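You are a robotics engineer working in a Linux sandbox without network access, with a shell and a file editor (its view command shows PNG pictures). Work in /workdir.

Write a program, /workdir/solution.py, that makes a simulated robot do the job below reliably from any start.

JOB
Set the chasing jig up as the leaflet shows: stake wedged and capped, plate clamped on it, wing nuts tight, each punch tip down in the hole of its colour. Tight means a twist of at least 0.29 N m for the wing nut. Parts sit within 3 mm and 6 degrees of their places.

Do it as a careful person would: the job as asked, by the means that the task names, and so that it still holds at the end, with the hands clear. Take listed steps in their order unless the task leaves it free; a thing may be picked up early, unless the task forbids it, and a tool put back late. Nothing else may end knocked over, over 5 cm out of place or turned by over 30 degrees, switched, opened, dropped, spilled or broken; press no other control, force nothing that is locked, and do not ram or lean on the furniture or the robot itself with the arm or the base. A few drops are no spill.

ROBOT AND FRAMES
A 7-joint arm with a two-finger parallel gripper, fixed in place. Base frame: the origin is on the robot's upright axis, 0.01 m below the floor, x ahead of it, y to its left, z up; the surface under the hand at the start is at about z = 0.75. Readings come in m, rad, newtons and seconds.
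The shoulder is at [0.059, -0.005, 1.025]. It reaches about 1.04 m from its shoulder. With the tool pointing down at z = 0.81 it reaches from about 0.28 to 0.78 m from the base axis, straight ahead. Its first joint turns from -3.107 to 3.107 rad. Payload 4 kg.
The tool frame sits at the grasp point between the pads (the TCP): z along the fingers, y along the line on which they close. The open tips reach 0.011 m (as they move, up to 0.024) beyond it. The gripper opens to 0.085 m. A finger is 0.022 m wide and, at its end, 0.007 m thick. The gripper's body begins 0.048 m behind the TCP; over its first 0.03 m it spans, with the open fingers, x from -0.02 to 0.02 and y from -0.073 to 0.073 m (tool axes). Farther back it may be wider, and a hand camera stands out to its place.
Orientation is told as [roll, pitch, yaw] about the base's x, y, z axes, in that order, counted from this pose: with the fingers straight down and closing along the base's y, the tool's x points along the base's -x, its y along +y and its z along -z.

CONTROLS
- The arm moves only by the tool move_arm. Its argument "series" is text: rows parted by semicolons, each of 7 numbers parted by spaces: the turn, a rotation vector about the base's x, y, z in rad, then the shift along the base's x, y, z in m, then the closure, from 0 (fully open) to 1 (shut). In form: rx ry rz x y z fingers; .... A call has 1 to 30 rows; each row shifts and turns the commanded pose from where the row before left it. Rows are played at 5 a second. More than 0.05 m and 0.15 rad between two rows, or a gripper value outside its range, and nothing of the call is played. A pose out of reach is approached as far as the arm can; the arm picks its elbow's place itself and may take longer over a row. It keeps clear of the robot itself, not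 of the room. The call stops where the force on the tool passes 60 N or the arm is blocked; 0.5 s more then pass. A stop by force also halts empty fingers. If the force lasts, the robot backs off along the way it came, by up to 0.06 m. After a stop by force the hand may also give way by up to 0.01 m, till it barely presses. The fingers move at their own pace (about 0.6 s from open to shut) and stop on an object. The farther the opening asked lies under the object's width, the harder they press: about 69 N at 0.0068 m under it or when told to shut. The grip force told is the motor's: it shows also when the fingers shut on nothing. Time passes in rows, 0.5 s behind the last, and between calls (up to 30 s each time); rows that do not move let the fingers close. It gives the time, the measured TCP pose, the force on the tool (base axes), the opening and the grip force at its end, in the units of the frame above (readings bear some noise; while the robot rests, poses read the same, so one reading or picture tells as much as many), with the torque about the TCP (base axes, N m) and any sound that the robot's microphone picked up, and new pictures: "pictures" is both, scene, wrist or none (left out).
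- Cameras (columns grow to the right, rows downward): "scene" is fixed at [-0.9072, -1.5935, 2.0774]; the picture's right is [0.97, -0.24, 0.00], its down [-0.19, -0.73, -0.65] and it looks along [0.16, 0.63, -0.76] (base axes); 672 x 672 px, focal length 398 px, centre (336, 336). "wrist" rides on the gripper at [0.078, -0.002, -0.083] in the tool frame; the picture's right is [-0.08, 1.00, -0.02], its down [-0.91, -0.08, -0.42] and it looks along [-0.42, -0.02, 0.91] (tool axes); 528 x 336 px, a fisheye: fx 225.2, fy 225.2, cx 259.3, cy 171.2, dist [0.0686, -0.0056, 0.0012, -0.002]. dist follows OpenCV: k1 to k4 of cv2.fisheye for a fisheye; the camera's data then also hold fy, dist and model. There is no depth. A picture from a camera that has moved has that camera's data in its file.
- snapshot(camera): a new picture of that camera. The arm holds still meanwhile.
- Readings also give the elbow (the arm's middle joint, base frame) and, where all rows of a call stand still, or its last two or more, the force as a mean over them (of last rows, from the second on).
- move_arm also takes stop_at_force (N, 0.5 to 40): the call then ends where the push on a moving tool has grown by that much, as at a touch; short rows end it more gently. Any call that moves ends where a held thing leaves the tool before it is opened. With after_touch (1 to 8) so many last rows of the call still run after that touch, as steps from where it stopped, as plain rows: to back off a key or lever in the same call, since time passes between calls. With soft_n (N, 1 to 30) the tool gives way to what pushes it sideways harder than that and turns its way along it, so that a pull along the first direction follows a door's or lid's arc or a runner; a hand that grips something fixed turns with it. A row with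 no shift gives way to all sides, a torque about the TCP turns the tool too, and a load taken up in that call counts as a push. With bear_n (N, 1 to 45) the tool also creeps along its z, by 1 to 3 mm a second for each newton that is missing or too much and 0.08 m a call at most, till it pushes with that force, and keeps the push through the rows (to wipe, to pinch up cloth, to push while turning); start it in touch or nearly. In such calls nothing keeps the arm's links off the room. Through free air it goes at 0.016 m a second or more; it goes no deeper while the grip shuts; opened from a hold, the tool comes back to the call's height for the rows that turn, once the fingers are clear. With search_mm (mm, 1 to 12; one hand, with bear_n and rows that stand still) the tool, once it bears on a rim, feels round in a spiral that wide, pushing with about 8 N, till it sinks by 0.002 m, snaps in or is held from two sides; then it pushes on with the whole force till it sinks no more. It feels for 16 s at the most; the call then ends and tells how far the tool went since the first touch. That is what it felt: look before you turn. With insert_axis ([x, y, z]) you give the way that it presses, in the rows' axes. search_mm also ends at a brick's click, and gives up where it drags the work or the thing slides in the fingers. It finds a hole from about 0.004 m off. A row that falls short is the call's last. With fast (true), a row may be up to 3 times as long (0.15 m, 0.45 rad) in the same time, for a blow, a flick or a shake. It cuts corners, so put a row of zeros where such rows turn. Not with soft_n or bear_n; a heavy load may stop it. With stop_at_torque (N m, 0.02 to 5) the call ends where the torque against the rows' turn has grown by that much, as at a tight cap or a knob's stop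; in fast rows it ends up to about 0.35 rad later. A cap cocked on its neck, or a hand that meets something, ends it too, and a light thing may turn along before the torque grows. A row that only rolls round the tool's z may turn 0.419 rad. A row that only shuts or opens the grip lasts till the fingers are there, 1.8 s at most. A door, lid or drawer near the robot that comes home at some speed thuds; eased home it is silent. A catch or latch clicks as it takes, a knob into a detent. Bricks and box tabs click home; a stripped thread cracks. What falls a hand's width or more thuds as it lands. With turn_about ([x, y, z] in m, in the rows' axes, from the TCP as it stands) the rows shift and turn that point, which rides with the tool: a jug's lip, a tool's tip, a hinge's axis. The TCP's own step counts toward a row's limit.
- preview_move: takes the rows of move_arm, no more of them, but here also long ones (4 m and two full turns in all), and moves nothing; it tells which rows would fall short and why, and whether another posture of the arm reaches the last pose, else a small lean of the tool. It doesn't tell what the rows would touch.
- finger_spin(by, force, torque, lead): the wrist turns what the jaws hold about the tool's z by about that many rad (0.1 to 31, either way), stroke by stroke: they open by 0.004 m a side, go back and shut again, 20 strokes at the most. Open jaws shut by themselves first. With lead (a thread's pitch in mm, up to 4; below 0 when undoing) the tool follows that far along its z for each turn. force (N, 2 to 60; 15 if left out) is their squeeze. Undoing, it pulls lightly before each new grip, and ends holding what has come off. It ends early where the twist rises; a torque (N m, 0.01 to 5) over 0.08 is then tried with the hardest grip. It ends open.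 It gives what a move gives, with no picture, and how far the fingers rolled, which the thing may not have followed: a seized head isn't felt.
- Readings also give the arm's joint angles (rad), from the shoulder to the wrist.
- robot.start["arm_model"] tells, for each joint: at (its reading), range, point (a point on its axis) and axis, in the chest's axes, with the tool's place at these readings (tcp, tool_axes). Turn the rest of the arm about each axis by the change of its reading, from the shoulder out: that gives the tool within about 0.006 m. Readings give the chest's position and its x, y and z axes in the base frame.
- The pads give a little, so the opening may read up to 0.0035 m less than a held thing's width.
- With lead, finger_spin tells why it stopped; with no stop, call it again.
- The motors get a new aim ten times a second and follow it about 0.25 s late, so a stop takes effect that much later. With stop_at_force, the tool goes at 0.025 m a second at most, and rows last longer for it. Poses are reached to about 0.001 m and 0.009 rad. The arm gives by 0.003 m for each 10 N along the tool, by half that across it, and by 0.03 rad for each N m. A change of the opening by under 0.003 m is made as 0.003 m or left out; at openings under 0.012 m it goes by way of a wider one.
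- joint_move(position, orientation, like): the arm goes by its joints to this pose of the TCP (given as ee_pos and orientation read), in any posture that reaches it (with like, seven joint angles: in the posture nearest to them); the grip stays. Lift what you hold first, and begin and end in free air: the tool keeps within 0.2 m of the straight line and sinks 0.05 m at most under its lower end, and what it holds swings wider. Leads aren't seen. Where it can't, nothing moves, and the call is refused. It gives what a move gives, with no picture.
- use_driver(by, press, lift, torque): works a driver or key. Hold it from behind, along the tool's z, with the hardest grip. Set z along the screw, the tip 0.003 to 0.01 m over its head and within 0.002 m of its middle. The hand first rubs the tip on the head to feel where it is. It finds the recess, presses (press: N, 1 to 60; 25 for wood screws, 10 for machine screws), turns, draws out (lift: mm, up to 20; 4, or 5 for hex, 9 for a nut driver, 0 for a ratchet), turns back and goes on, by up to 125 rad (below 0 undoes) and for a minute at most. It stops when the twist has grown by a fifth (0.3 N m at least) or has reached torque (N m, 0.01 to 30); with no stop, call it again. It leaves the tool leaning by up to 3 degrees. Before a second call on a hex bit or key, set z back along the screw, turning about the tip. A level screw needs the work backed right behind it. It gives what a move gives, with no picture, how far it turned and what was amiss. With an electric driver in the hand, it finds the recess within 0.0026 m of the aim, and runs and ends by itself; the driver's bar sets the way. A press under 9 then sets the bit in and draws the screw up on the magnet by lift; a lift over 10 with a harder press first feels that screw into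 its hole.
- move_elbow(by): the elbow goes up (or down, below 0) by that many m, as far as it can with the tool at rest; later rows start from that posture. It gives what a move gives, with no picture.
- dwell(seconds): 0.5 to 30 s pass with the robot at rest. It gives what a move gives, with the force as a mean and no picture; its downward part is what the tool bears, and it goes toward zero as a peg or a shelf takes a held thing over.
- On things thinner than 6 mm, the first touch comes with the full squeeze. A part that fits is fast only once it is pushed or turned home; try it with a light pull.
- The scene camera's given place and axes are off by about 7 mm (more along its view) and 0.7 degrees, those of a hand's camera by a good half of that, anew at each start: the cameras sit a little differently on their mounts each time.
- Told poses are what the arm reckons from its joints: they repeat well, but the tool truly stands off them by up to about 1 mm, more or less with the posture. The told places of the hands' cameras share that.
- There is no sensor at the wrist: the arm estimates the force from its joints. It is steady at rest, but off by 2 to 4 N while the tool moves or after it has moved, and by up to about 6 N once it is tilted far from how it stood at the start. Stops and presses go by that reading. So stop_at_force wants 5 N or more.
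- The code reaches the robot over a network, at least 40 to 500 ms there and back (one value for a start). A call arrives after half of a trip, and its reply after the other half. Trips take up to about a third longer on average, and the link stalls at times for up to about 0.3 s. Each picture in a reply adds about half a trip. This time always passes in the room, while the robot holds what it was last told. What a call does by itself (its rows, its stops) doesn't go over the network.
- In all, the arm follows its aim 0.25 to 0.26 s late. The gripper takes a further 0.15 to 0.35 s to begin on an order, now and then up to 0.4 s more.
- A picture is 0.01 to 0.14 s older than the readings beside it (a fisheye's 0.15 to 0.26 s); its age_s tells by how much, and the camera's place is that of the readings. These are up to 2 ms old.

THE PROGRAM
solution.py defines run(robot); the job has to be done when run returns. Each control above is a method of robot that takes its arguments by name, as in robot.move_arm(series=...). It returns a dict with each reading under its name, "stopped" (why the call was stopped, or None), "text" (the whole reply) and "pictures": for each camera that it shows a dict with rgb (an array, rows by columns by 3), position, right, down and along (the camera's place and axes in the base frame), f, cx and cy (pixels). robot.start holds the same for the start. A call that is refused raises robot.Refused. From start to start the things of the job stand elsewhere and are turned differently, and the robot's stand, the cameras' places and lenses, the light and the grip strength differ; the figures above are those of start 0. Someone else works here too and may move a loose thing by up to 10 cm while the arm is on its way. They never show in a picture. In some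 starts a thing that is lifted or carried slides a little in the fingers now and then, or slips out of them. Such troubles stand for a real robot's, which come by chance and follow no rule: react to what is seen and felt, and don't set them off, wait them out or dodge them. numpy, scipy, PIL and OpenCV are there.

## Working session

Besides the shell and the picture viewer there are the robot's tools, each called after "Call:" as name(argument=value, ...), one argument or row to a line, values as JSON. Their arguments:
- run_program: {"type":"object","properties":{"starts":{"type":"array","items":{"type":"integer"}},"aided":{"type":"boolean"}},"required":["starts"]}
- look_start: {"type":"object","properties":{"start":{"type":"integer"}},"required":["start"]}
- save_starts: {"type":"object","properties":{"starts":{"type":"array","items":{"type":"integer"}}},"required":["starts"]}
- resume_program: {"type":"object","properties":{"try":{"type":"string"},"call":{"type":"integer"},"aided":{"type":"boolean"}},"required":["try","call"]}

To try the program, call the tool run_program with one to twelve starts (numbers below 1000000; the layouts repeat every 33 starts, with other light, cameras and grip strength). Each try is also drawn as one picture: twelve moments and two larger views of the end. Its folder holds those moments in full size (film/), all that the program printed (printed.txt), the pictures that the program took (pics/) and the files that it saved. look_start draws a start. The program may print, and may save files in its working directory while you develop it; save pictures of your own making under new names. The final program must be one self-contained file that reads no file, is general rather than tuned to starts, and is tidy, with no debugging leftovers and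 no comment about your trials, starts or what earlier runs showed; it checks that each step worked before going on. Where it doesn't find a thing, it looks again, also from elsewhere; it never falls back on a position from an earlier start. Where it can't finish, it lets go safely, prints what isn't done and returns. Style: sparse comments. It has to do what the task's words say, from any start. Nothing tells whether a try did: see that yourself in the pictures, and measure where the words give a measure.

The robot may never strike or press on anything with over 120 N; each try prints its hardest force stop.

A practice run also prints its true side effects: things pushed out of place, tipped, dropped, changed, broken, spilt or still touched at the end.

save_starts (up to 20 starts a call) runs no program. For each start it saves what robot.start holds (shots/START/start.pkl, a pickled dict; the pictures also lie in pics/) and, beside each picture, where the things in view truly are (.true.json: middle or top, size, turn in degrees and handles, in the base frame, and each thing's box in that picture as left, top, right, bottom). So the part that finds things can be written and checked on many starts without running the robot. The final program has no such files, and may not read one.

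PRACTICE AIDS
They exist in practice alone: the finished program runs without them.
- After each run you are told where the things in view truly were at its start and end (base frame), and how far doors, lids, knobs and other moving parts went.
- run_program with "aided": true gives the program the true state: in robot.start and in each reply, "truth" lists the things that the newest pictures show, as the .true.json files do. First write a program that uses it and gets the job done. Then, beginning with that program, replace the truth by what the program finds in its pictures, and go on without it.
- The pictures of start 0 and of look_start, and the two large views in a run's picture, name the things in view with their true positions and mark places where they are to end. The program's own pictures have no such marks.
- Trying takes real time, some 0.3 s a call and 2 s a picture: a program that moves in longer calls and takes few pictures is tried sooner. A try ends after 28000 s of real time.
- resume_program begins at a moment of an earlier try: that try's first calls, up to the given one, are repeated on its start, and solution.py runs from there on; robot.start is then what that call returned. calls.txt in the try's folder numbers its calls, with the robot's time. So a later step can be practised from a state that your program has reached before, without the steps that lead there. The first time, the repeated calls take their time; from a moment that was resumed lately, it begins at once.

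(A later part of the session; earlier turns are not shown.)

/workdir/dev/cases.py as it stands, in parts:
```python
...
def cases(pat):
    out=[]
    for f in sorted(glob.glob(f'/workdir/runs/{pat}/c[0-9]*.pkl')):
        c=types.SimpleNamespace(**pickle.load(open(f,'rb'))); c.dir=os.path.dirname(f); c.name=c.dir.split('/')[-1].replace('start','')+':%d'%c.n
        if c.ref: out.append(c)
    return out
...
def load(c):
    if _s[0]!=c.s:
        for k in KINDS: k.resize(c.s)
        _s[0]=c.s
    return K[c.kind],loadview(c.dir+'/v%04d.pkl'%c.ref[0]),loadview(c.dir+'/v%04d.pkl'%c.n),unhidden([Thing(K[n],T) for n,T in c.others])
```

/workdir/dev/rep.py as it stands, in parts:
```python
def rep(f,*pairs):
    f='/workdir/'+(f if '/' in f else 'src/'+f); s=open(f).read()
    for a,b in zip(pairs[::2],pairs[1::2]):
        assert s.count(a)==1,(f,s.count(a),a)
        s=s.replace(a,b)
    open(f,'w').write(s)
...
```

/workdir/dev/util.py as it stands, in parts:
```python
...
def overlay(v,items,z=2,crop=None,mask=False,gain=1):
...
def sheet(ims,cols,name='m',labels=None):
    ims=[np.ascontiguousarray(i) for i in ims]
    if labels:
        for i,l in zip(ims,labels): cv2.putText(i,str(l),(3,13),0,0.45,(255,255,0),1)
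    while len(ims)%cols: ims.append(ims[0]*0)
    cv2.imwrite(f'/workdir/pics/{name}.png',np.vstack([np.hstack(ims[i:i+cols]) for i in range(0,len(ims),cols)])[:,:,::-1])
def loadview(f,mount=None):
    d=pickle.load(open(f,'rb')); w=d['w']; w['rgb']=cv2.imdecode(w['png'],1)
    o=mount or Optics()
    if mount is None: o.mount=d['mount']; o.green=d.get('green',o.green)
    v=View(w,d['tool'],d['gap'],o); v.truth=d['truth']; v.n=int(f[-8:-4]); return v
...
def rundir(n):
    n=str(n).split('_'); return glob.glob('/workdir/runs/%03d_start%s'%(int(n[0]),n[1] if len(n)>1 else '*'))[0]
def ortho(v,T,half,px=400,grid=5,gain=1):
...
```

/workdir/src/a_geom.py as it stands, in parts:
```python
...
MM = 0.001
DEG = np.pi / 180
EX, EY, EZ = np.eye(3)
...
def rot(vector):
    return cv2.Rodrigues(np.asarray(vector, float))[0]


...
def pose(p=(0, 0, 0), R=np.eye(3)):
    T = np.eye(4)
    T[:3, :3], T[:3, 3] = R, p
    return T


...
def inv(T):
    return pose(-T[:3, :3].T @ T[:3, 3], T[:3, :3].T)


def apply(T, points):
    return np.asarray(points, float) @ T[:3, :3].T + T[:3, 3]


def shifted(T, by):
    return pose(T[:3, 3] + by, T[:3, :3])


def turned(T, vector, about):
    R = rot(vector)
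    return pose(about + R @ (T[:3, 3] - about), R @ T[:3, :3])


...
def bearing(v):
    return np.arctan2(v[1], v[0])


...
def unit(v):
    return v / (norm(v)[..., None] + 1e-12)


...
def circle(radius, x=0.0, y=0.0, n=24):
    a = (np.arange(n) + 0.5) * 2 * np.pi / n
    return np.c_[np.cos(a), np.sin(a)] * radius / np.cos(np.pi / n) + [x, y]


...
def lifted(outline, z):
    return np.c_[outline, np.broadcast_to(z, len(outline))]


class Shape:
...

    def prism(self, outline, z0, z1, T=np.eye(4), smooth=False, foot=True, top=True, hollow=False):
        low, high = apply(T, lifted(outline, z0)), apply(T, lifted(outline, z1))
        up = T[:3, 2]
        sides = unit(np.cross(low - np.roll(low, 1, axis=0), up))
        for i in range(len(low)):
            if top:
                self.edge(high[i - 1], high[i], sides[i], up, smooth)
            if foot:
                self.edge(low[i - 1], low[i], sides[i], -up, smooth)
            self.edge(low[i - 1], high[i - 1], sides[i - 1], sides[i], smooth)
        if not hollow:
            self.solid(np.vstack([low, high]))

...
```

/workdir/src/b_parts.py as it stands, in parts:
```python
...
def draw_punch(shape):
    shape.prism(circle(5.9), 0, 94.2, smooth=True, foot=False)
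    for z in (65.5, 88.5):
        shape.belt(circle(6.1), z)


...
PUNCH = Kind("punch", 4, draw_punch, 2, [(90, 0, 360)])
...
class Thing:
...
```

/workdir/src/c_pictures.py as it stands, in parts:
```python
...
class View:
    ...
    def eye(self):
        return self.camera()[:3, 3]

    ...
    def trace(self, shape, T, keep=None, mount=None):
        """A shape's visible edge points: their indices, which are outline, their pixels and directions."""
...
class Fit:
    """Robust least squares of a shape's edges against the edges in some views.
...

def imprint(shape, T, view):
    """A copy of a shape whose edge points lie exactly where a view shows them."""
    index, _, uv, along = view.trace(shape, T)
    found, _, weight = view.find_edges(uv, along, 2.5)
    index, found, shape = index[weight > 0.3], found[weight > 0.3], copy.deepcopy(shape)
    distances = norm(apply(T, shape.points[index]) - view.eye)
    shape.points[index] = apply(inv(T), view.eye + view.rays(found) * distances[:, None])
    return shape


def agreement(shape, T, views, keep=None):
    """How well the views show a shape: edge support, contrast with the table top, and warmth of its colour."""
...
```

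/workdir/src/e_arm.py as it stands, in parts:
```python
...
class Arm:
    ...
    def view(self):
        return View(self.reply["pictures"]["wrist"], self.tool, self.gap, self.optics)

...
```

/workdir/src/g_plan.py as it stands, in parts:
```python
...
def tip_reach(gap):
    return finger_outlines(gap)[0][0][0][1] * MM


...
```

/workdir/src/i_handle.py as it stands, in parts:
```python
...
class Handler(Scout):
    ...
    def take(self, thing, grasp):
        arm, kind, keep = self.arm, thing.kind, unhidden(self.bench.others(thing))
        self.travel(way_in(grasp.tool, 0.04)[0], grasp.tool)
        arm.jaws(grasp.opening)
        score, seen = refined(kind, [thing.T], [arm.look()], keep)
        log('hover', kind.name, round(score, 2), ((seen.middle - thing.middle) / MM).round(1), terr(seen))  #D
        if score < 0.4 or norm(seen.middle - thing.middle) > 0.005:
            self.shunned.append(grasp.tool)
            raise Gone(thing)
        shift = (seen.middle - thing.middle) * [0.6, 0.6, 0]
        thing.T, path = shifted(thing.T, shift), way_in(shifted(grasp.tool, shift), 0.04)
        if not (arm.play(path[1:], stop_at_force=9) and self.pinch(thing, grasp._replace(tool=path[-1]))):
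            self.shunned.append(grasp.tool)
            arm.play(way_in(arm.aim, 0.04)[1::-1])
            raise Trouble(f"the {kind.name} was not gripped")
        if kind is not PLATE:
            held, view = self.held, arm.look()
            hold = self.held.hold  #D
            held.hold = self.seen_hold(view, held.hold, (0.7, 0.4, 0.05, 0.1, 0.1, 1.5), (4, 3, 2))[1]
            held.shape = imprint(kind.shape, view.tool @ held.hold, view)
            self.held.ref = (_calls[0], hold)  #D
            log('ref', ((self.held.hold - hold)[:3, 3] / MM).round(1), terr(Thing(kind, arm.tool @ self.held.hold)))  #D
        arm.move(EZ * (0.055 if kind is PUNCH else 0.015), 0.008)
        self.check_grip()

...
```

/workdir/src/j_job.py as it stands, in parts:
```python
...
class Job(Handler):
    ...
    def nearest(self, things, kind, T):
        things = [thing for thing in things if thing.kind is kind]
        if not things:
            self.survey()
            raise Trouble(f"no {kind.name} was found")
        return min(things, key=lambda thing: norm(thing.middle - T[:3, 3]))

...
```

```bash
cd /workdir && cat runs/038_start40/log.txt | cut -c1-200
```

```text
[0] ===== 17 lay t 1265.9 cpu 1
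[5] punch 1.07 0 | err [-0.  -0.2 -0.7] yaw 16.1 tilt 0 red
[5] plan punch 0.0
[9] hover punch 0.98 [-0.  -0.2  0. ] | err [-0.  -0.4 -0.7] yaw 13.5 tilt 0 red
[11] gripped punch 0.6 55.7 lean 0
[12] ref [-0.1 -0.  -0. ] | err [ 0.  -0.2 -0.5] yaw 16.1 tilt 0 red
[23] sighted punch 0.16 0.92 rest 90/0 0 | err [ 1.5 -0.7  0.5] yaw -2.7 tilt 90 red
[25] sighted punch 0.04 1.0 rest 90/0 0 | err [-0.   0.1  0.5] yaw -0.4 tilt 90 red
[27] LAID 0 27 | err [-0.   0.1  0.5] yaw -0.4 tilt 90 red [([0.535, -0.068, 0.74], 140.0, 90, [0.731, 0.749])]
[30] punch 1.0 1 | err [-0.3  0.2 -0.7] yaw -41.0 tilt 0 yel
[30] plan punch 0.0
[33] hover punch 0.98 [-0.3 -0.2  0. ] | err [-0.6 -0.1 -0.7] yaw -41.1 tilt 0 yel
[36] gripped punch 0.6 55.7 lean 0
[37] ref [-0.  0. -0.] | err [ 0.4  0.2 -0.8] yaw -41.0 tilt 0 yel
[47] sighted punch 0.16 0.73 rest 90/0 0 | err [0.5 0.7 0.5] yaw -0.2 tilt 90 yel
[51] sighted punch 0.16 0.66 rest 90/0 0 | err [-0.5  2.7  0.5] yaw 3.4 tilt 90 yel
[53] sighted punch 0.16 0.92 rest 90/0 0 | err [0.6 0.5 0.5] yaw -0.0 tilt 90 yel
[55] sighted punch 0.16 0.91 rest 90/0 0 | err [0.6 0.9 0.5] yaw -0.2 tilt 90 yel
[75] stock [('punch stand', np.float64(1.21)), ('punch', None), ('punch', None), ('punch', np.int64(3)), ('punch', np.int64(2)), ('keeper', np.float64(1.18)), ('punch', np.int64(1)), ('punch', np.int6
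[78] LAID 1 78 | err [0.5 0.7 0.5] yaw -0.2 tilt 90 yel [([0.636, -0.157, 0.74], -48.0, 90, [0.731, 0.749])]
[81] punch 1.06 2 | err [-0.7 -0.  -0.7] yaw -38.1 tilt 0 gre
[81] plan punch 0.0
[84] hover punch 0.99 [ 0.6 -0.3  0. ] | err [-0.1 -0.3 -0.7] yaw -36.1 tilt 0 gre
[87] gripped punch 1.3 56.2 lean 0
[88] ref [ 0.   0.1 -0. ] | err [-0.5 -0.2 -0.7] yaw -38.1 tilt 0 gre
[98] sighted punch 0.16 0.89 rest 90/0 0 | err [-1.9  0.7  0.5] yaw -0.1 tilt 90 gre
[100] sighted punch 0.04 0.94 rest 90/0 0 | err [-0.4 -0.1  0.5] yaw 0.5 tilt 90 gre
[102] LAID 2 102 | err [-0.4 -0.1  0.5] yaw 0.5 tilt 90 gre [([0.094, 0.604, 0.74], 56.0, 90, [0.734, 0.747])]
[106] punch 1.01 3 | err [ 0.6 -1.4 -0.7] yaw 36.1 tilt 0 blu
[106] plan punch 0.0
[109] hover punch 0.91 [-0.5  1.2  0. ] | err [ 0.1 -0.2 -0.7] yaw 38.4 tilt 0 blu
[112] gripped punch 1.3 55.4 lean 0
[113] ref [-0.6 -0.2 -0. ] | err [ 0.1 -0.  -0.9] yaw 36.1 tilt 0 blu
[124] sighted punch 0.16 0.93 rest 90/0 0 | err [-0.1  1.1  0.5] yaw -0.3 tilt 90 blu
[126] sighted punch 0.04 0.87 rest 90/0 0 | err [ 1.7 -0.4  0.5] yaw 1.0 tilt 90 blu
[128] LAID 3 128 | err [ 1.7 -0.4  0.5] yaw 1.0 tilt 90 blu [([0.473, 0.023, 0.74], -116.0, 90, [0.734, 0.747])]
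[128] ===== 18 rack punch 1 t 1527.2 cpu 24
[130] sighted punch 0.04 0.92 rest 90/0 0 | err [ 1.4 -1.1  0.5] yaw -2.8 tilt 90 red
[130] plan punch 2.11
[133] hover punch 0.95 [-1.4  1.1  0. ] | err [-0.1 -0.   0.5] yaw -0.3 tilt 90 red
[136] gripped punch 0.6 55.6 lean 40
[137] ref [-0.1 -1.2  0.1] | err [ 2.  -0.7  0.4] yaw -2.5 tilt 90 red
[142] REFUSED, then True [-0.62  0.45  0.08  1.95 -0.95  0.97 -0.97] [-0.36  0.64 -0.17  1.76 -0.63  1.34  2.48]
[144] reseat punch 1.57 1.42 [ 0.  -0.2  0.2] [-0.  -0.7 -0. ] | err [-1.1 -1.3 -0.3] yaw -44.5 tilt 2 red gap 0.0
[144] jig shift [-0.2 -0.2  0. ] 0.94
[147] pressed 0.6 [-0.4 -0.3  0.6] [-0.3 -0.5  5.6]
[150] confirm punch 0.24 [-1.2  0.1  0. ] | err [-0.5 -0.1 -1.2] yaw -44.5 tilt 1 red
[154] REFUSED, then True [-0.4   0.65 -0.22  1.76 -0.61  1.31  2.47] [ 0.23  0.16 -0.57  2.3   0.98  0.66  1.32]
[156] confirm punch 0.93 [ 1.3 -0.2  0. ] | err [-0.5 -0.1 -1.2] yaw -44.5 tilt 1 red
[156] ===== 19 rack punch 2 t 1582.5 cpu 26
[159] sighted punch 0.04 0.97 rest 90/0 0 | err [-0.2  0.3  0.5] yaw -0.2 tilt 90 yel
[159] plan punch 2.17
[162] hover punch 0.94 [-0.  -0.1  0. ] | err [-0.2  0.2  0.5] yaw -0.1 tilt 90 yel
[165] gripped punch -0.2 55.9 lean 50
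[166] ref [-0.1 -0.3 -0.1] | err [-0.4  0.4  0.5] yaw -0.1 tilt 90 yel
[171] reseat punch 1.25 1.23 [ 0.2 -0.1 -0.2] [-0.   0.6  0. ] | err [ 0.4 -0.2  0.5] yaw -44.3 tilt 1 yel gap 0.0
[171] jig shift [ 0.4 -0.3 -0. ] 0.8
[174] pressed 1.1 [ 0.1 -0.2  1.1] [1.1 0.7 6.6]
[177] confirm punch 0.84 [-0.5 -0.   0. ] | err [-0.3  0.9 -1.2] yaw -44.5 tilt 0 yel
[177] ===== 20 rack punch 3 t 1624.4 cpu 27
[182] sighted punch 0.04 0.92 rest 90/0 0 | err [-1.   0.3  0.5] yaw 0.4 tilt 90 gre
[182] plan punch 2.12
[186] hover punch 0.89 [-0.8  0.3  0. ] | err [-1.7  0.6  0.5] yaw 0.5 tilt 90 gre
[189] gripped punch -0.2 56.1 lean 40
[190] ref [-0.  -0.2 -0. ] | err [-1.5  0.3  0.5] yaw 0.5 tilt 90 gre
[196] reseat punch 1.4 1.37 [ 0.6 -0.6 -0. ] [-0.  1.  0.] | err [ 0.2 -0.1 -1. ] yaw -0.4 tilt 0 gre gap 0.0
[196] jig shift [ 0.3 -0.4 -0. ] 0.86
[199] pressed -0.3 [ 0.7 -0.4 -0.3] [ 1.2 -0.4  3.9]
[202] confirm punch 0.93 [-0.8 -0.1  0. ] | err [-0.1  0.8 -1.2] yaw 0.5 tilt 0 gre
[202] ===== 21 rack punch 4 t 1677.0 cpu 28
[206] sighted punch 0.04 0.98 rest 90/0 0 | err [-0.1  0.2  0.5] yaw -0.3 tilt 90 blu
[206] plan punch 2.09
[209] hover punch 0.79 [-0.4  0.5 -0. ] | err [-0.5  0.7  0.5] yaw 0.3 tilt 90 blu
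[212] gripped punch -0.2 55.7 lean 40
[213] ref [ 0.1 -3.  -0.1] | err [ 0.7 -0.2  0.5] yaw -0.2 tilt 90 blu
[219] reseat punch 1.67 1.68 [ 0.   0.3 -0.1] [ 0.  -0.2 -0. ] | err [ 1.   0.5 -0.5] yaw 0.5 tilt 2 blu gap 0.0
[219] jig shift [ 0.1  0.  -0. ] 0.75
[222] pressed 0.4 [0.2 0.2 0.4] [-0.7  0.8  5.4]
[225] confirm punch 0.33 [0.3 0.  0. ] | err [ 0.2 -0.2 -1.2] yaw 0.5 tilt 1 blu
[229] confirm punch 1.02 [0.9 0.9 0. ] | err [ 0.2 -0.2 -1.2] yaw 0.5 tilt 1 blu
[230] ===== end t 1731.3
[233] END stake | err [-0.2 -0.6 -1. ] yaw 0.5 tilt 0 
[233] END wedge | err [-0.8 -0.5 -1.1] yaw -0.5 tilt 1 
[233] END cap | err [-0.2 -0.6  0.3] yaw 22.5 tilt 0 
[233] END plate | err [-0.2  0.1  0.2] yaw -26.5 tilt 0 
[233] END dog | err [ 0.2  0.2 -0.3] yaw 0.5 tilt 0 
[233] END dog | err [ 0.7 -0.6 -0.3] yaw 0.5 tilt 0 
[233] END dog | err [-0.5 -0.3 -0.3] yaw 0.5 tilt 0 
[233] END wing nut | err [-0.6  0.3 -0.8] yaw 21.9 tilt 0 
[233] END wing nut | err [ 0.3  0.1 -0.2] yaw -21.5 tilt 0 
[233] END wing nut | err [-0.3  0.3 -0.5] yaw 17.2 tilt 0 
[233] END punch | err [-0.5 -0.1 -1.2] yaw -44.5 tilt 1 red
[233] END punch | err [-0.3  0.9 -1.2] yaw -44.5 tilt 0 yel
[233] END punch | err [-0.1  0.8 -1.2] yaw 0.5 tilt 0 gre
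[233] END punch | err [ 0.2 -0.2 -1.2] yaw 0.5 tilt 1 blu
```

```bash
cd /workdir && cat > /tmp/o.py <<'EOF'
exec(open('/workdir/dev/util.py').read())
r=rundir('38'); ims=[]
for n in (27,78,102,128):
    v=loadview(f'{r}/v{n:04d}.pkl'); s,L=pickle.load(open(f'{r}/d{n:04d}.pkl','rb')); T=L[0][1]
    a=T[:3,2]; F=pose(apply(T,[0,0,47*MM*s]),np.c_[a,np.cross(EZ,a),EZ]*s)
    ims.append(ortho(v,F,55,1100,5,1.3)[430:670])
sheet(ims,1)
print(s)
EOF
python3 /tmp/o.py
```

```text
1.0777003667806073
```

View /workdir/pics/m.png

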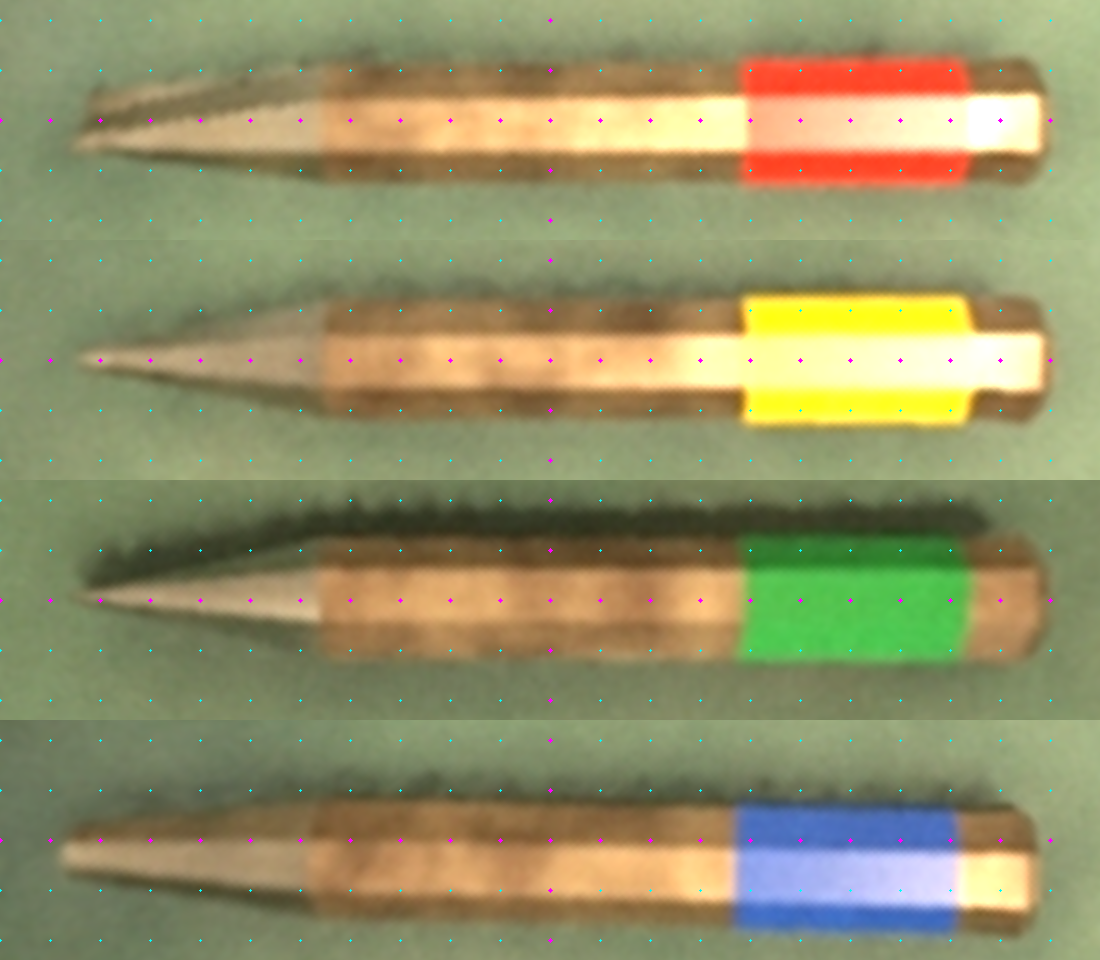

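```bash
cd /workdir && cat dev/rep.py && python3 - <<'EOF'
exec(open('/workdir/dev/rep.py').read())
import re
def sub(f,a,b):
    s=open(f).read(); assert s.count(a)==1,(f,a,s.count(a)); open(f,'w').write(s.replace(a,b))
sub('src/a_geom.py','''    def prism(self, outline, z0, z1, T=np.eye(4), smooth=False, foot=True, top=True, hollow=False):
        low, high = apply(T, lifted(outline, z0)), apply(T, lifted(outline, z1))
        up = T[:3, 2]
        sides = unit(np.cross(low - np.roll(low, 1, axis=0), up))
''','''    def prism(self, outline, z0, z1, T=np.eye(4), smooth=False, foot=True, top=True, hollow=False, taper=1.0):
        low, high = apply(T, lifted(outline * taper, z0)), apply(T, lifted(outline, z1))
        up = T[:3, 2]
        sides = unit(np.cross(low - np.roll(low, 1, axis=0), high - low))
''')
sub('src/b_parts.py','''    shape.prism(circle(5.9), 0, 94.2, smooth=True, foot=False)
    for z in (65.5, 88.5):
''','''    shape.prism(circle(5.9), 0, 24, smooth=True, top=False, taper=0.25)
    shape.prism(circle(5.9), 24, 94.2, smooth=True, foot=False)
    for z in (24, 65.5, 88.5):
''')
sub('src/c_pictures.py','''def imprint(shape, T, view):''','''def imprint(shape, T, view, keep):''')
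sub('src/c_pictures.py','''    index, _, uv, along = view.trace(shape, T)
    found''','''    index, _, uv, along = view.trace(shape, T, keep)
    found''')
sub('src/i_handle.py','view.tool @ held.hold, view)','view.tool @ held.hold, view, keep)')
EOF
cat > /tmp/pc.py <<'EOF'
exec(open('/workdir/dev/cases.py').read())
def seen_hold(shape,keep, view, guess, spread, reaches):
    def place(x):
        return shifted(turned(view.tool @ guess, axes @ x[3:], pads), axes @ x[:3])
    pads = apply(view.tool, EZ * (tip_reach(view.gap) - 0.005))
    axes = rot(EZ * (bearing(view.tool[:3, 1]) - np.pi / 2))
    fit = Fit(shape, [view], place, np.zeros(6), np.multiply(spread, [MM] * 3 + [DEG] * 3), reaches, keep)
    return fit.quality + agreement(shape, fit.T, [view], keep)[0], inv(view.tool) @ fit.T
def err(v,h):
    t=Thing(PUNCH,v.tool@h); x,e=nearest(v.truth,PUNCH,t.middle)
    return '%s t%.0f/%s'%((v.tool[:3,:3].T@e/MM).round(1),np.arccos(t.T[2,2])/DEG,x and x['tilt'])
C=[c for p in sys.argv[1:] for c in cases(p) if c.kind=='punch']
ims=[];lab=[]
for c in C:
    kind,v0,v,keep=load(c)
    h=seen_hold(kind.shape,keep,v0,c.ref[1],(0.7, 0.4, 0.05, 0.1, 0.1, 1.5), (4, 3, 2))[1]
    sh=imprint(kind.shape,v0.tool@h,v0,keep)
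    still=seen_hold(sh,keep,v,h,(0.5,)*6,(3,2))[0]
    sag=[turned(shifted(h,-v.tool[2,:3]*s),EY*t*DEG,EZ*.015) for s in (0,.003,.006,.009) for t in (0,-7,7)]
    m,h2=max((seen_hold(sh,keep,v,g,(1,.3,3,.3,4,.3),(8,6,4,3,2)) for g in sag),key=lambda p:p[0])
    print(c.name,'%.2f %.2f'%(still,m),err(v,h),'->',err(v,h2),'SLID' if m>still+.3 else '')
    ims.append(overlay(v,[(sh,v.tool@h2,1)],3,(apply(v.tool,EZ*.04),45))); lab.append(c.name)
sheet(ims[:24],6,labels=lab)
EOF
python3 /tmp/pc.py '036*' '038*'
```

```text
def rep(f,*pairs):
    f='/workdir/'+(f if '/' in f else 'src/'+f); s=open(f).read()
    for a,b in zip(pairs[::2],pairs[1::2]):
        assert s.count(a)==1,(f,s.count(a),a)
        s=s.replace(a,b)
    open(f,'w').write(s)
def cut(f,a,b,new):
    """replace from the start of a up to the start of b (None: the end)"""
    f='/workdir/'+(f if '/' in f else 'src/'+f); s=open(f).read()
    assert s.count(a)==1,(f,s.count(a),a)
    i=s.index(a); j=s.index(b,i+1) if b else len(s)
    open(f,'w').write(s[:i]+new+s[j:])
036_39:639 0.94 1.03 [ 0.2 -0.6  1.6] t0/0 -> [-1.  -0.5 12.4] t3/0 
036_39:663 1.41 1.47 [ 0.1  1.2 -0.3] t0/0 -> [-0.6  1.1  0.2] t1/0 
036_39:671 1.37 1.42 [0.5 1.2 0.6] t7/7 -> [0.1 1.  0.9] t7/7 
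036_39:679 1.38 1.39 [-0.1  0.2  0.3] t6/6 -> [-0.3  0.   0.7] t6/6 
036_39:692 1.49 1.51 [ 1.1 -0.3  0.5] t6/7 -> [ 0.6 -0.3  1.2] t6/7 
036_39:718 0.92 1.52 [-4.5  0.2 -0.1] t0/7 -> [-1.1  0.4  1.8] t6/7 SLID
036_39:726 1.04 1.36 [-4.2  0.4  0.4] t0/7 -> [-0.7  0.5  1.5] t6/7 SLID
036_39:734 1.08 1.32 [-4.1  0.4  0.3] t0/7 -> [-0.4  0.6  1.5] t6/7 
036_39:746 1.07 1.41 [-3.4 -0.7  0.4] t0/7 -> [ 0.6 -0.5  1.1] t6/7 SLID
036_39:769 0.98 1.36 [-5.1  1.4  0. ] t0/8 -> [-0.6  0.9  1.6] t8/8 SLID
036_39:777 0.95 1.27 [-5.2  1.9 -0.1] t0/8 -> [-1.4  1.2  1.8] t7/8 SLID
036_39:785 0.92 1.34 [-5.2  1.4  0.4] t0/8 -> [-1.5  0.8  2. ] t7/8 SLID
036_39:797 0.91 1.47 [-4.7  0.4  0.1] t0/8 -> [-0.2 -0.4  1.6] t7/8 SLID
036_39:820 1.00 1.38 [-4.5  0.4 -0.7] t0/8 -> [-0.8  0.3  0.5] t7/8 SLID
036_39:828 1.02 1.29 [-4.9  1.3  0.1] t0/8 -> [-0.8  1.   1. ] t7/8 
036_39:836 1.08 1.34 [-4.3  0.3 -0.2] t0/8 -> [-0.   0.3  0.4] t7/8 
036_39:848 1.03 1.47 [-4.4 -0.4  0.2] t0/8 -> [-0.3 -0.4  2.6] t8/8 SLID
036_39:871 0.92 1.34 [-4.7  1.5 -1.7] t0/8 -> [-0.2  0.6  1.9] t8/8 SLID
036_39:878 0.89 1.42 [-5.   2.2 -1.8] t0/8 -> [-0.9  1.3  0.6] t7/8 SLID
036_39:886 0.94 1.39 [-4.5  1.7 -0.9] t1/9 -> [-0.5  0.6  1.7] t7/9 SLID
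036_39:898 0.85 1.39 [-4.   0.9 -1.1] t0/8 -> [ 0.2 -0.   1.7] t7/8 SLID
036_39:920 1.00 1.35 [-4.8  1.3 -0.7] t0/8 -> [-0.2  1.   1. ] t8/8 SLID
036_39:928 1.00 1.43 [-4.9  0.9 -0.1] t0/8 -> [-0.8  0.6  0.7] t7/8 SLID
036_39:936 1.03 1.36 [-4.9  0.7 -0.6] t0/8 -> [-1.2  0.5  1.3] t7/8 SLID
036_39:948 1.07 1.49 [-4.2  0.  -0.8] t0/8 -> [-0.  -0.1  1.5] t7/8 SLID
036_39:971 1.00 1.41 [-4.9  1.3  0.3] t0/9 -> [-0.6  1.   1.5] t8/9 SLID
036_39:979 1.06 1.45 [-4.3  0.4  0.2] t0/9 -> [0.  0.2 0.5] t7/9 SLID
036_39:987 1.00 1.35 [-4.6  1.1 -0. ] t1/9 -> [-0.2  1.1  0.6] t8/9 SLID
036_39:999 1.00 1.49 [-4.4 -0.4  0.3] t0/9 -> [ 0.3 -0.4  1.2] t8/9 SLID
036_39:1022 0.87 1.42 [-4.9  1.3 -1.2] t0/8 -> [-0.6  0.6  2.2] t8/8 SLID
036_39:1030 0.99 1.43 [-5.1  1.6 -1.2] t0/8 -> [-1.2  1.   1.7] t7/8 SLID
036_39:1037 1.02 1.41 [-5.1  1.  -1.9] t1/9 -> [-0.8  0.5  0.7] t7/9 SLID
036_39:1049 0.97 1.53 [-3.9  0.4 -2.5] t0/8 -> [ 0.2 -0.2  1.2] t7/8 SLID
036_39:1072 1.03 1.34 [-5.1  0.4  0.2] t0/9 -> [-0.3  0.6  1.5] t9/9 SLID
036_39:1079 0.92 1.40 [-5.2  0.1  0.2] t0/8 -> [-0.7  0.4  0.7] t7/8 SLID
036_39:1087 1.03 1.43 [-5.6 -0.   0.1] t0/9 -> [-1.   0.3  0.7] t7/9 SLID
036_39:1099 0.91 1.53 [-4.2 -0.7  0.4] t0/9 -> [ 0.7 -0.2  1.4] t8/9 SLID
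036_39:1122 0.99 1.34 [-4.6  0.4 -0.5] t0/9 -> [0.  0.2 0.9] t8/9 SLID
036_39:1130 1.08 1.37 [-5.   0.7 -0.8] t0/9 -> [-0.5  0.6  0.2] t7/9 
036_39:1138 0.92 1.29 [-5.3  1.5 -0.3] t0/9 -> [-1.3  1.1  0.7] t8/9 SLID
036_39:1150 0.98 1.47 [-4.5 -0.1 -0.6] t0/9 -> [ 0.4 -0.3  0. ] t8/9 SLID
036_40:653 1.25 1.31 [-0.3  0.3  0.1] t0/0 -> [-0.4  0.3  0.2] t1/0 
036_40:677 1.46 1.47 [-0.3  0.5  0.4] t0/0 -> [-0.2  0.3 -0.1] t1/0 
036_40:700 1.09 1.08 [-0.6 -0.4  0.7] t0/0 -> [-1.4 -0.5  1. ] t1/0 
036_40:723 1.27 1.36 [-0.7  0.5  0.4] t0/1 -> [-0.3  0.3  0.8] t1/1 
036_41:636 1.30 1.30 [0.2 0.6 0.6] t0/0 -> [0.  0.6 1.3] t0/0 
036_41:659 1.34 1.38 [-1.1  0.4  0.3] t0/0 -> [-1.4  0.3  0.4] t0/0 
036_41:682 1.36 1.35 [ 0.3 -0.7  0.3] t0/0 -> [ 0.4 -0.2 -0.1] t0/0 
036_41:704 1.32 1.36 [-0.3  1.5 -0. ] t0/1 -> [-0.   1.2  0.8] t2/1 
036_44:680 1.35 1.43 [-0.9 -0.1 -0.5] t0/0 -> [-1.   0.   0.1] t1/0 
036_44:704 1.22 1.23 [-0.4  0.4 -0.5] t0/0 -> [-0.7  0.4 -1.1] t1/0 
036_44:727 1.21 1.16 [-0.5 -0.1 -0.3] t0/0 -> [-0.6 -0.6 -0.4] t0/0 
036_44:750 1.31 1.38 [-0.5  0.  -0.2] t0/0 -> [-0.1  0.   0.5] t1/0 
036_52:719 0.98 0.97 [ 0.  -0.2  0.6] t0/0 -> [ 0.5 -0.1  0.5] t1/0 
036_52:741 1.36 1.46 [-0.5 -0.3  0.9] t0/0 -> [-1.2 -0.   0.9] t1/0 
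036_52:764 1.13 1.17 [-0.3  0.1 -0.1] t0/0 -> [-0.1 -0.1  1. ] t1/0 
036_52:787 1.28 1.32 [-0.4  0.3 -0.1] t0/0 -> [-0.2  0.4 -0.1] t1/0 
036_54:770 1.10 1.15 [-0.   0.2  0.8] t0/0 -> [-0.5  0.3  0.6] t1/0 
036_54:792 1.39 1.51 [ 0.2 -0.2 -0.2] t0/0 -> [-0.4 -0.3 -1.3] t1/0 
036_54:815 1.20 1.31 [ 0.5 -0.1  0.8] t0/0 -> [-0.3 -0.1  0.4] t1/0 
036_54:838 1.20 1.23 [-0.5  0.2  0.5] t0/0 -> [-0.5  0.2  1.2] t1/0 
036_54:846 1.58 1.62 [-0.1  0.8  0.6] t9/10 -> [0.7 0.5 0.3] t10/10 
036_54:854 1.50 1.55 [-1.   0.2  0.7] t9/10 -> [-1.   0.2  1.9] t11/10 
036_54:866 1.17 1.61 [-0.7  0.5  1.1] t9/11 -> [1.3 0.1 0.3] t12/11 SLID
036_54:887 0.85 1.25 [-3.1  0.6  0.6] t0/5 -> [0.3 0.6 1.1] t6/5 SLID
036_54:895 1.22 1.35 [-4.7  1.2  0.2] t0/7 -> [0.5 0.8 0.2] t8/7 
036_54:903 1.12 1.30 [-5.   0.4  1.1] t0/7 -> [-0.7  0.3  7.1] t6/7 
036_54:915 1.14 1.27 [-4.   0.6  1. ] t0/7 -> [1.1 0.5 1.2] t9/7 
036_54:939 1.10 1.23 [-5.3 -0.  -0. ] t0/7 -> [-0.3 -0.1  0.3] t9/7 
036_54:947 1.03 1.32 [-4.3  0.2  0.5] t0/7 -> [ 0.8  0.6 -0.3] t8/7 
036_54:955 1.08 1.29 [-4.9 -0.6  0.7] t0/7 -> [ 0.  -0.3  0.6] t8/7 
036_54:967 1.00 1.30 [-4.4 -0.2  0.6] t0/7 -> [0.9 0.1 1. ] t9/7 
036_54:988 1.08 1.26 [-4.4  0.7 -0. ] t0/7 -> [0.5 0.3 0. ] t9/7 
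036_54:996 1.08 1.31 [-4.7  0.3  0.8] t0/7 -> [0.9 0.3 7. ] t8/7 
036_54:1004 1.15 1.29 [-4.9  0.5  0.1] t0/8 -> [ 0.1  0.1 -0.1] t9/8 
036_54:1016 1.08 1.33 [-5.4  0.4  1. ] t0/8 -> [0.4 0.2 0.6] t9/8 
036_54:1037 1.05 1.17 [-4.6  0.2  0.1] t0/7 -> [0.6 0.3 0.9] t8/7 
036_54:1045 1.16 1.25 [-5.2  0.1  0.5] t0/7 -> [-0.5  0.3  1.4] t8/7 
036_54:1053 1.19 1.30 [-4.9  0.2 -0.1] t1/7 -> [-0.1  0.6  0.9] t7/7 
036_54:1065 1.02 1.28 [-4.   0.1  0.3] t0/7 -> [1.2 0.2 1.2] t8/7 
036_54:1085 1.08 1.21 [-4.2  0.  -0.3] t0/7 -> [0.5 0.3 5.5] t6/7 
036_54:1093 1.15 1.24 [-4.9  0.5  0.2] t0/7 -> [-0.2  0.7  1.2] t8/7 
036_54:1101 1.15 1.28 [-4.7 -0.1 -0.6] t1/7 -> [ 0.1  0.2 10. ] t6/7 
036_54:1113 1.13 1.33 [-4.2 -0.2 -0. ] t0/7 -> [ 1.4 -0.   1.6] t8/7 
036_54:1134 1.19 1.31 [-3.7  0.7 -0. ] t0/7 -> [-1.1  0.2  1.8] t5/7 
036_54:1142 1.11 1.32 [-4.5  0.5  0.2] t0/7 -> [0.3 0.3 1. ] t8/7 
036_54:1150 1.07 1.36 [-5.3  0.1 -0. ] t0/8 -> [-0.3  0.1  0.4] t9/8 
036_54:1162 0.79 1.47 [-6.   0.   0.1] t0/10 -> [ 1.4 -0.   0.6] t12/10 SLID
036_54:1183 1.03 1.13 [-3.4  0.   0.1] t0/6 -> [ 1.4 -0.1  0.9] t8/6 
036_54:1191 1.22 1.18 [-3.9  0.   0.5] t0/6 -> [-4.5  0.3  0.6] t0/6 
038_40:144 0.93 1.42 [-0.7 -1.8 -0.5] t0/2 -> [ 2.2 -1.8  0.1] t3/2 SLID
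038_40:171 1.35 1.45 [-0.   0.1 -0.8] t0/1 -> [-0.6  0.1 -0.1] t1/1 
038_40:196 1.44 1.54 [0.9 0.  0.5] t0/0 -> [-0.2  0.1  1.3] t2/0 
038_40:219 0.86 1.59 [-0.7  0.3  0. ] t2/2 -> [0.8 0.1 5.5] t5/2 SLID
```

```bash
cd /workdir && cat > /tmp/pc2.py <<'EOF'
src=open('/tmp/pc.py').read()
exec(src[:src.index('C=[c for')])
want=sys.argv[1:]
C=[c for p in ('036*','038*') for c in cases(p) if c.name in want]
ims=[];lab=[]
for c in C:
    kind,v0,v,keep=load(c)
    h=seen_hold(kind.shape,keep,v0,c.ref[1],(0.7, 0.4, 0.05, 0.1, 0.1, 1.5), (4, 3, 2))[1]
    sh=imprint(kind.shape,v0.tool@h,v0,keep)
    for w in (v0,v):
        ims.append(overlay(w,[(sh,w.tool@h,1)],3,(apply(w.tool@h,EZ*.05),65))); lab.append(c.name)
sheet(ims,4,labels=lab)
EOF
python3 /tmp/pc2.py 038_40:144 038_40:219 036_39:639 036_52:719 036_54:1191 036_54:1101
```

```text
(no output)
```

View /workdir/pics/m.png

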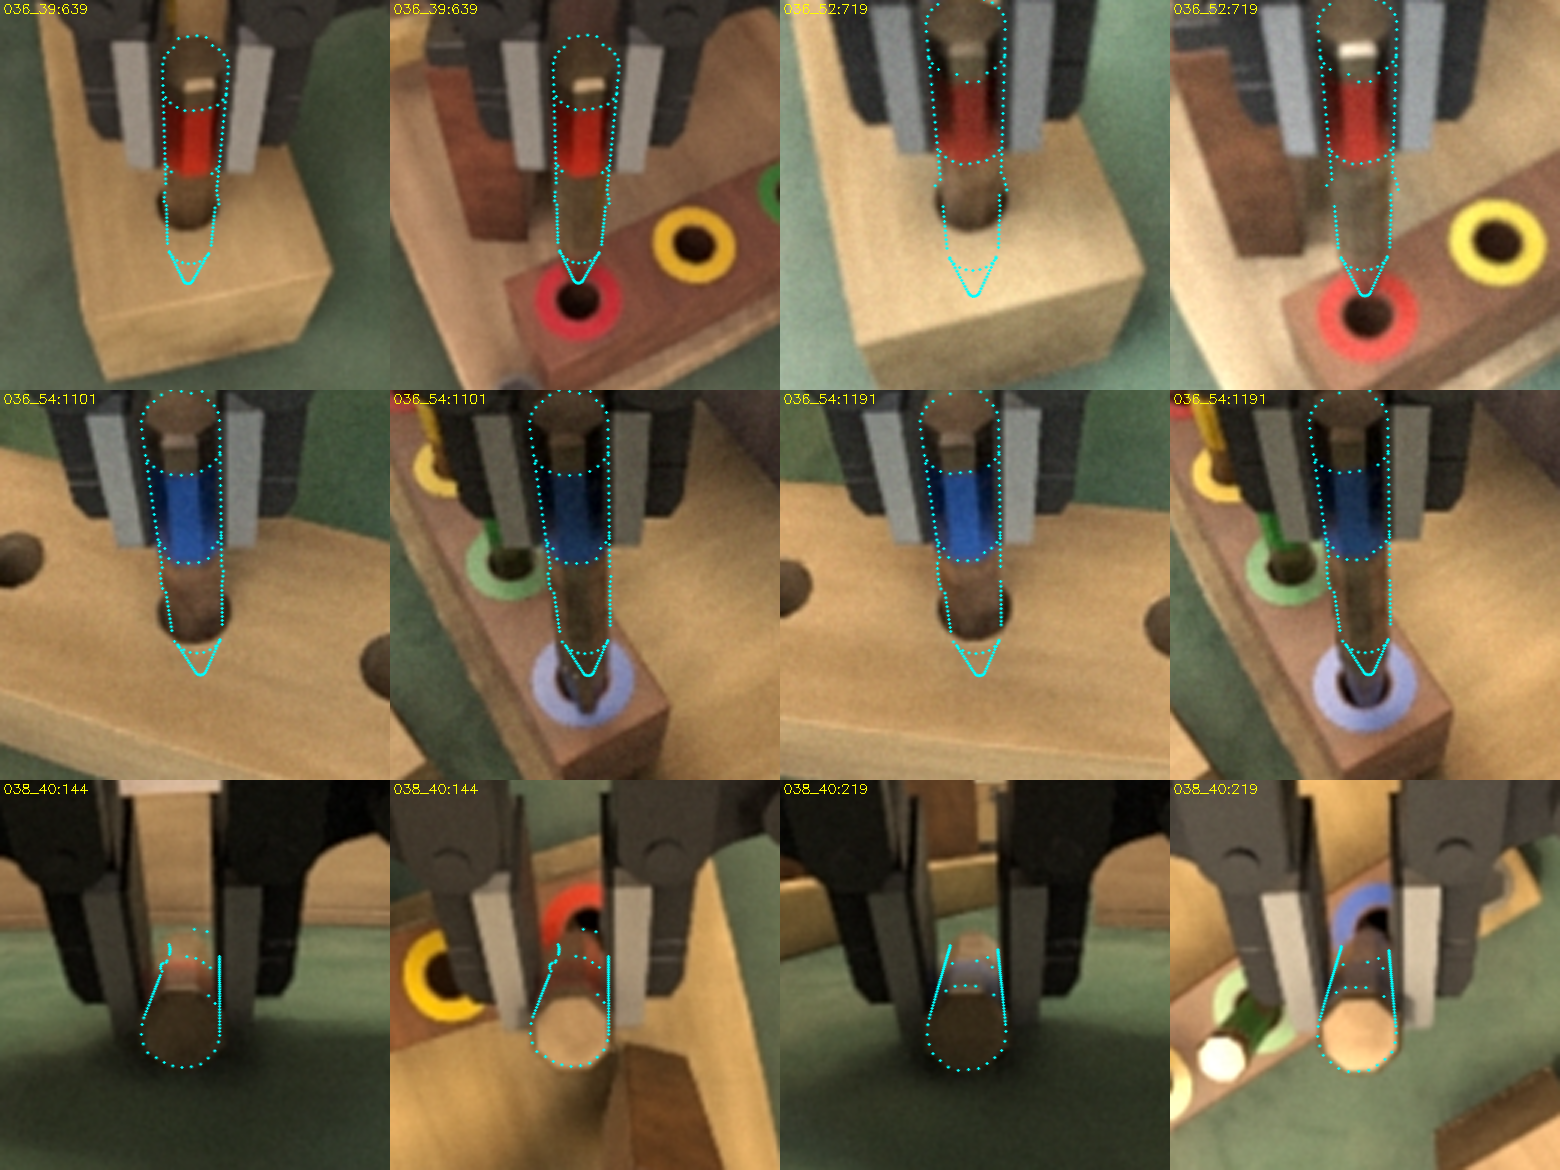

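```bash
cd /workdir && sed -e 's/^    h=seen_hold.*/    h=c.ref[1]/' -e 's/^    sh=imprint.*/    sh=kind.shape/' -e 's/for s in (0,.003,.006,.009) for t in (0,-7,7)/for s in (0,.003,.006,.009) for t in (0,-7,7)/' /tmp/pc.py > /tmp/pc3.py && python3 /tmp/pc3.py '03[2-68]*' | awk '{k=$1; sub(/:.*/,"",k); n[k]++; if(n[k]<=4 || (k=="036_54" && n[k]%2==0)) print}'
```

```text
036_39:639 0.88 1.01 [ 0.9 -0.6  1.6] t0/0 -> [ 0.4 -0.5  1. ] t0/0 
036_39:663 1.36 1.50 [ 0.4  1.4 -0.3] t0/0 -> [-0.   1.2 -0.7] t1/0 
036_39:671 1.37 1.42 [0.8 1.4 0.6] t7/7 -> [0.4 1.  0.2] t6/7 
036_39:679 1.42 1.41 [0.2 0.4 0.3] t6/6 -> [-0.3  0.   0.7] t6/6 
036_40:653 1.25 1.28 [-0.1  0.4  0.1] t0/0 -> [-0.8  0.3  0.7] t1/0 
036_40:677 1.45 1.47 [-0.1  0.6  0.4] t0/0 -> [-0.2  0.3 -0.3] t0/0 
036_40:700 1.06 1.08 [-0.5 -0.3  0.7] t0/0 -> [-1.9 -0.5  2. ] t1/0 
036_40:723 1.25 1.36 [-0.6  0.3  0.4] t0/1 -> [ 0.2  0.4 -0.1] t1/1 
036_41:636 1.23 1.27 [0.8 0.6 0.6] t0/0 -> [0.6 0.6 0.3] t0/0 
036_41:659 1.37 1.40 [-1.1  0.4  0.3] t0/0 -> [-1.   0.2 -0.2] t0/0 
036_41:682 1.34 1.32 [ 0.4 -0.7  0.3] t0/0 -> [ 0.3 -0.2 -0.1] t0/0 
036_41:704 1.31 1.37 [-0.5  1.5 -0. ] t0/1 -> [0.  1.3 0.6] t2/1 
036_44:680 1.34 1.37 [-0.6 -0.  -0.5] t0/0 -> [-0.8  0.  -0.5] t1/0 
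036_44:704 1.18 1.22 [ 0.2  0.4 -0.5] t0/0 -> [-0.4  0.4 -1.6] t1/0 
036_44:727 1.24 1.26 [-0.3 -0.1 -0.3] t0/0 -> [-0.4 -0.7 -0.9] t1/0 
036_44:750 1.27 1.41 [-0.   0.  -0.2] t0/0 -> [ 0.1  0.1 -0.5] t1/0 
036_52:719 1.00 1.04 [ 0.6 -0.2  0.6] t0/0 -> [ 0.3 -0.   0.6] t1/0 
036_52:741 1.39 1.49 [-0.4 -0.6  0.9] t0/0 -> [-0.8 -0.1  0.6] t1/0 
036_52:764 1.16 1.19 [-0.1  0.1 -0.1] t0/0 -> [ 0.3 -0.1  0.3] t2/0 
036_52:787 1.33 1.43 [-0.4  0.3 -0.1] t0/0 -> [-0.4  0.3 -0. ] t1/0 
036_54:770 1.08 1.13 [0.5 0.3 0.8] t0/0 -> [-0.8  0.3  1.1] t1/0 
036_54:792 1.34 1.52 [ 0.3 -0.3 -0.2] t0/0 -> [-0.8 -0.3 -0.5] t1/0 
036_54:815 1.34 1.39 [ 0.4 -0.1  0.8] t0/0 -> [-0.2 -0.1 -0. ] t1/0 
036_54:838 1.18 1.21 [-0.2  0.2  0.5] t0/0 -> [-0.2  0.1  0.6] t1/0 
036_54:854 1.41 1.52 [-0.7  0.2  0.7] t9/10 -> [-0.7  0.2  1.3] t11/10 
036_54:887 0.92 1.39 [-2.8  0.6  0.6] t0/5 -> [0.6 0.5 0.1] t6/5 SLID
036_54:903 1.02 1.39 [-4.7  0.4  1.1] t0/7 -> [ 0.3  0.2 -0.3] t8/7 SLID
036_54:939 0.98 1.35 [-5.4  0.1 -0. ] t0/7 -> [-0.2 -0.1  0. ] t9/7 SLID
036_54:955 0.99 1.42 [-4.9 -0.4  0.7] t0/7 -> [ 0.4 -0.3  0.1] t8/7 SLID
036_54:988 0.98 1.37 [-4.5  0.6 -0. ] t0/7 -> [ 0.5  0.3 -0.3] t9/7 SLID
036_54:1004 1.08 1.37 [-4.9  0.3  0.1] t0/8 -> [-0.   0.1 -0.2] t9/8 
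036_54:1037 0.99 1.29 [-4.8  0.1  0.1] t0/7 -> [0.3 0.3 0.2] t8/7 SLID
036_54:1053 1.11 1.42 [-5.1  0.1 -0.1] t1/7 -> [ 0.2  0.5 -0.3] t8/7 SLID
036_54:1085 1.00 1.33 [-4.1  0.  -0.3] t0/7 -> [ 1.1  0.2 -0.9] t8/7 SLID
036_54:1101 1.08 1.37 [-4.6 -0.1 -0.6] t1/7 -> [ 0.6  0.1 -1. ] t8/7 
036_54:1134 1.10 1.36 [-3.4  0.6 -0. ] t0/7 -> [ 1.2 -0.  -0.1] t9/7 
036_54:1150 1.00 1.44 [-5.   0.1 -0. ] t0/8 -> [ 0.3  0.  -1. ] t9/8 SLID
036_54:1183 1.03 1.32 [-3.3 -0.2  0.1] t0/6 -> [ 1.4 -0.2 -0.3] t9/6 
038_40:144 1.10 1.09 [-0.6 -0.9 -0.6] t1/2 -> [-4.5 -1.3 -1.2] t5/2 
038_40:171 1.31 1.49 [ 0.2  0.3 -0.6] t0/1 -> [-0.7  0.1  0.9] t2/1 
038_40:196 1.29 1.43 [0.9 0.1 0.5] t0/0 -> [-0.4  0.1  1.5] t2/0 
038_40:219 0.76 1.59 [-0.8  0.2  0.1] t2/2 -> [1.2 0.1 7.3] t7/2 SLID/tmp/pc3.py:11: RuntimeWarning: invalid value encountered in arccos
  return '%s t%.0f/%s'%((v.tool[:3,:3].T@e/MM).round(1),np.arccos(t.T[2,2])/DEG,x and x['tilt'])
```

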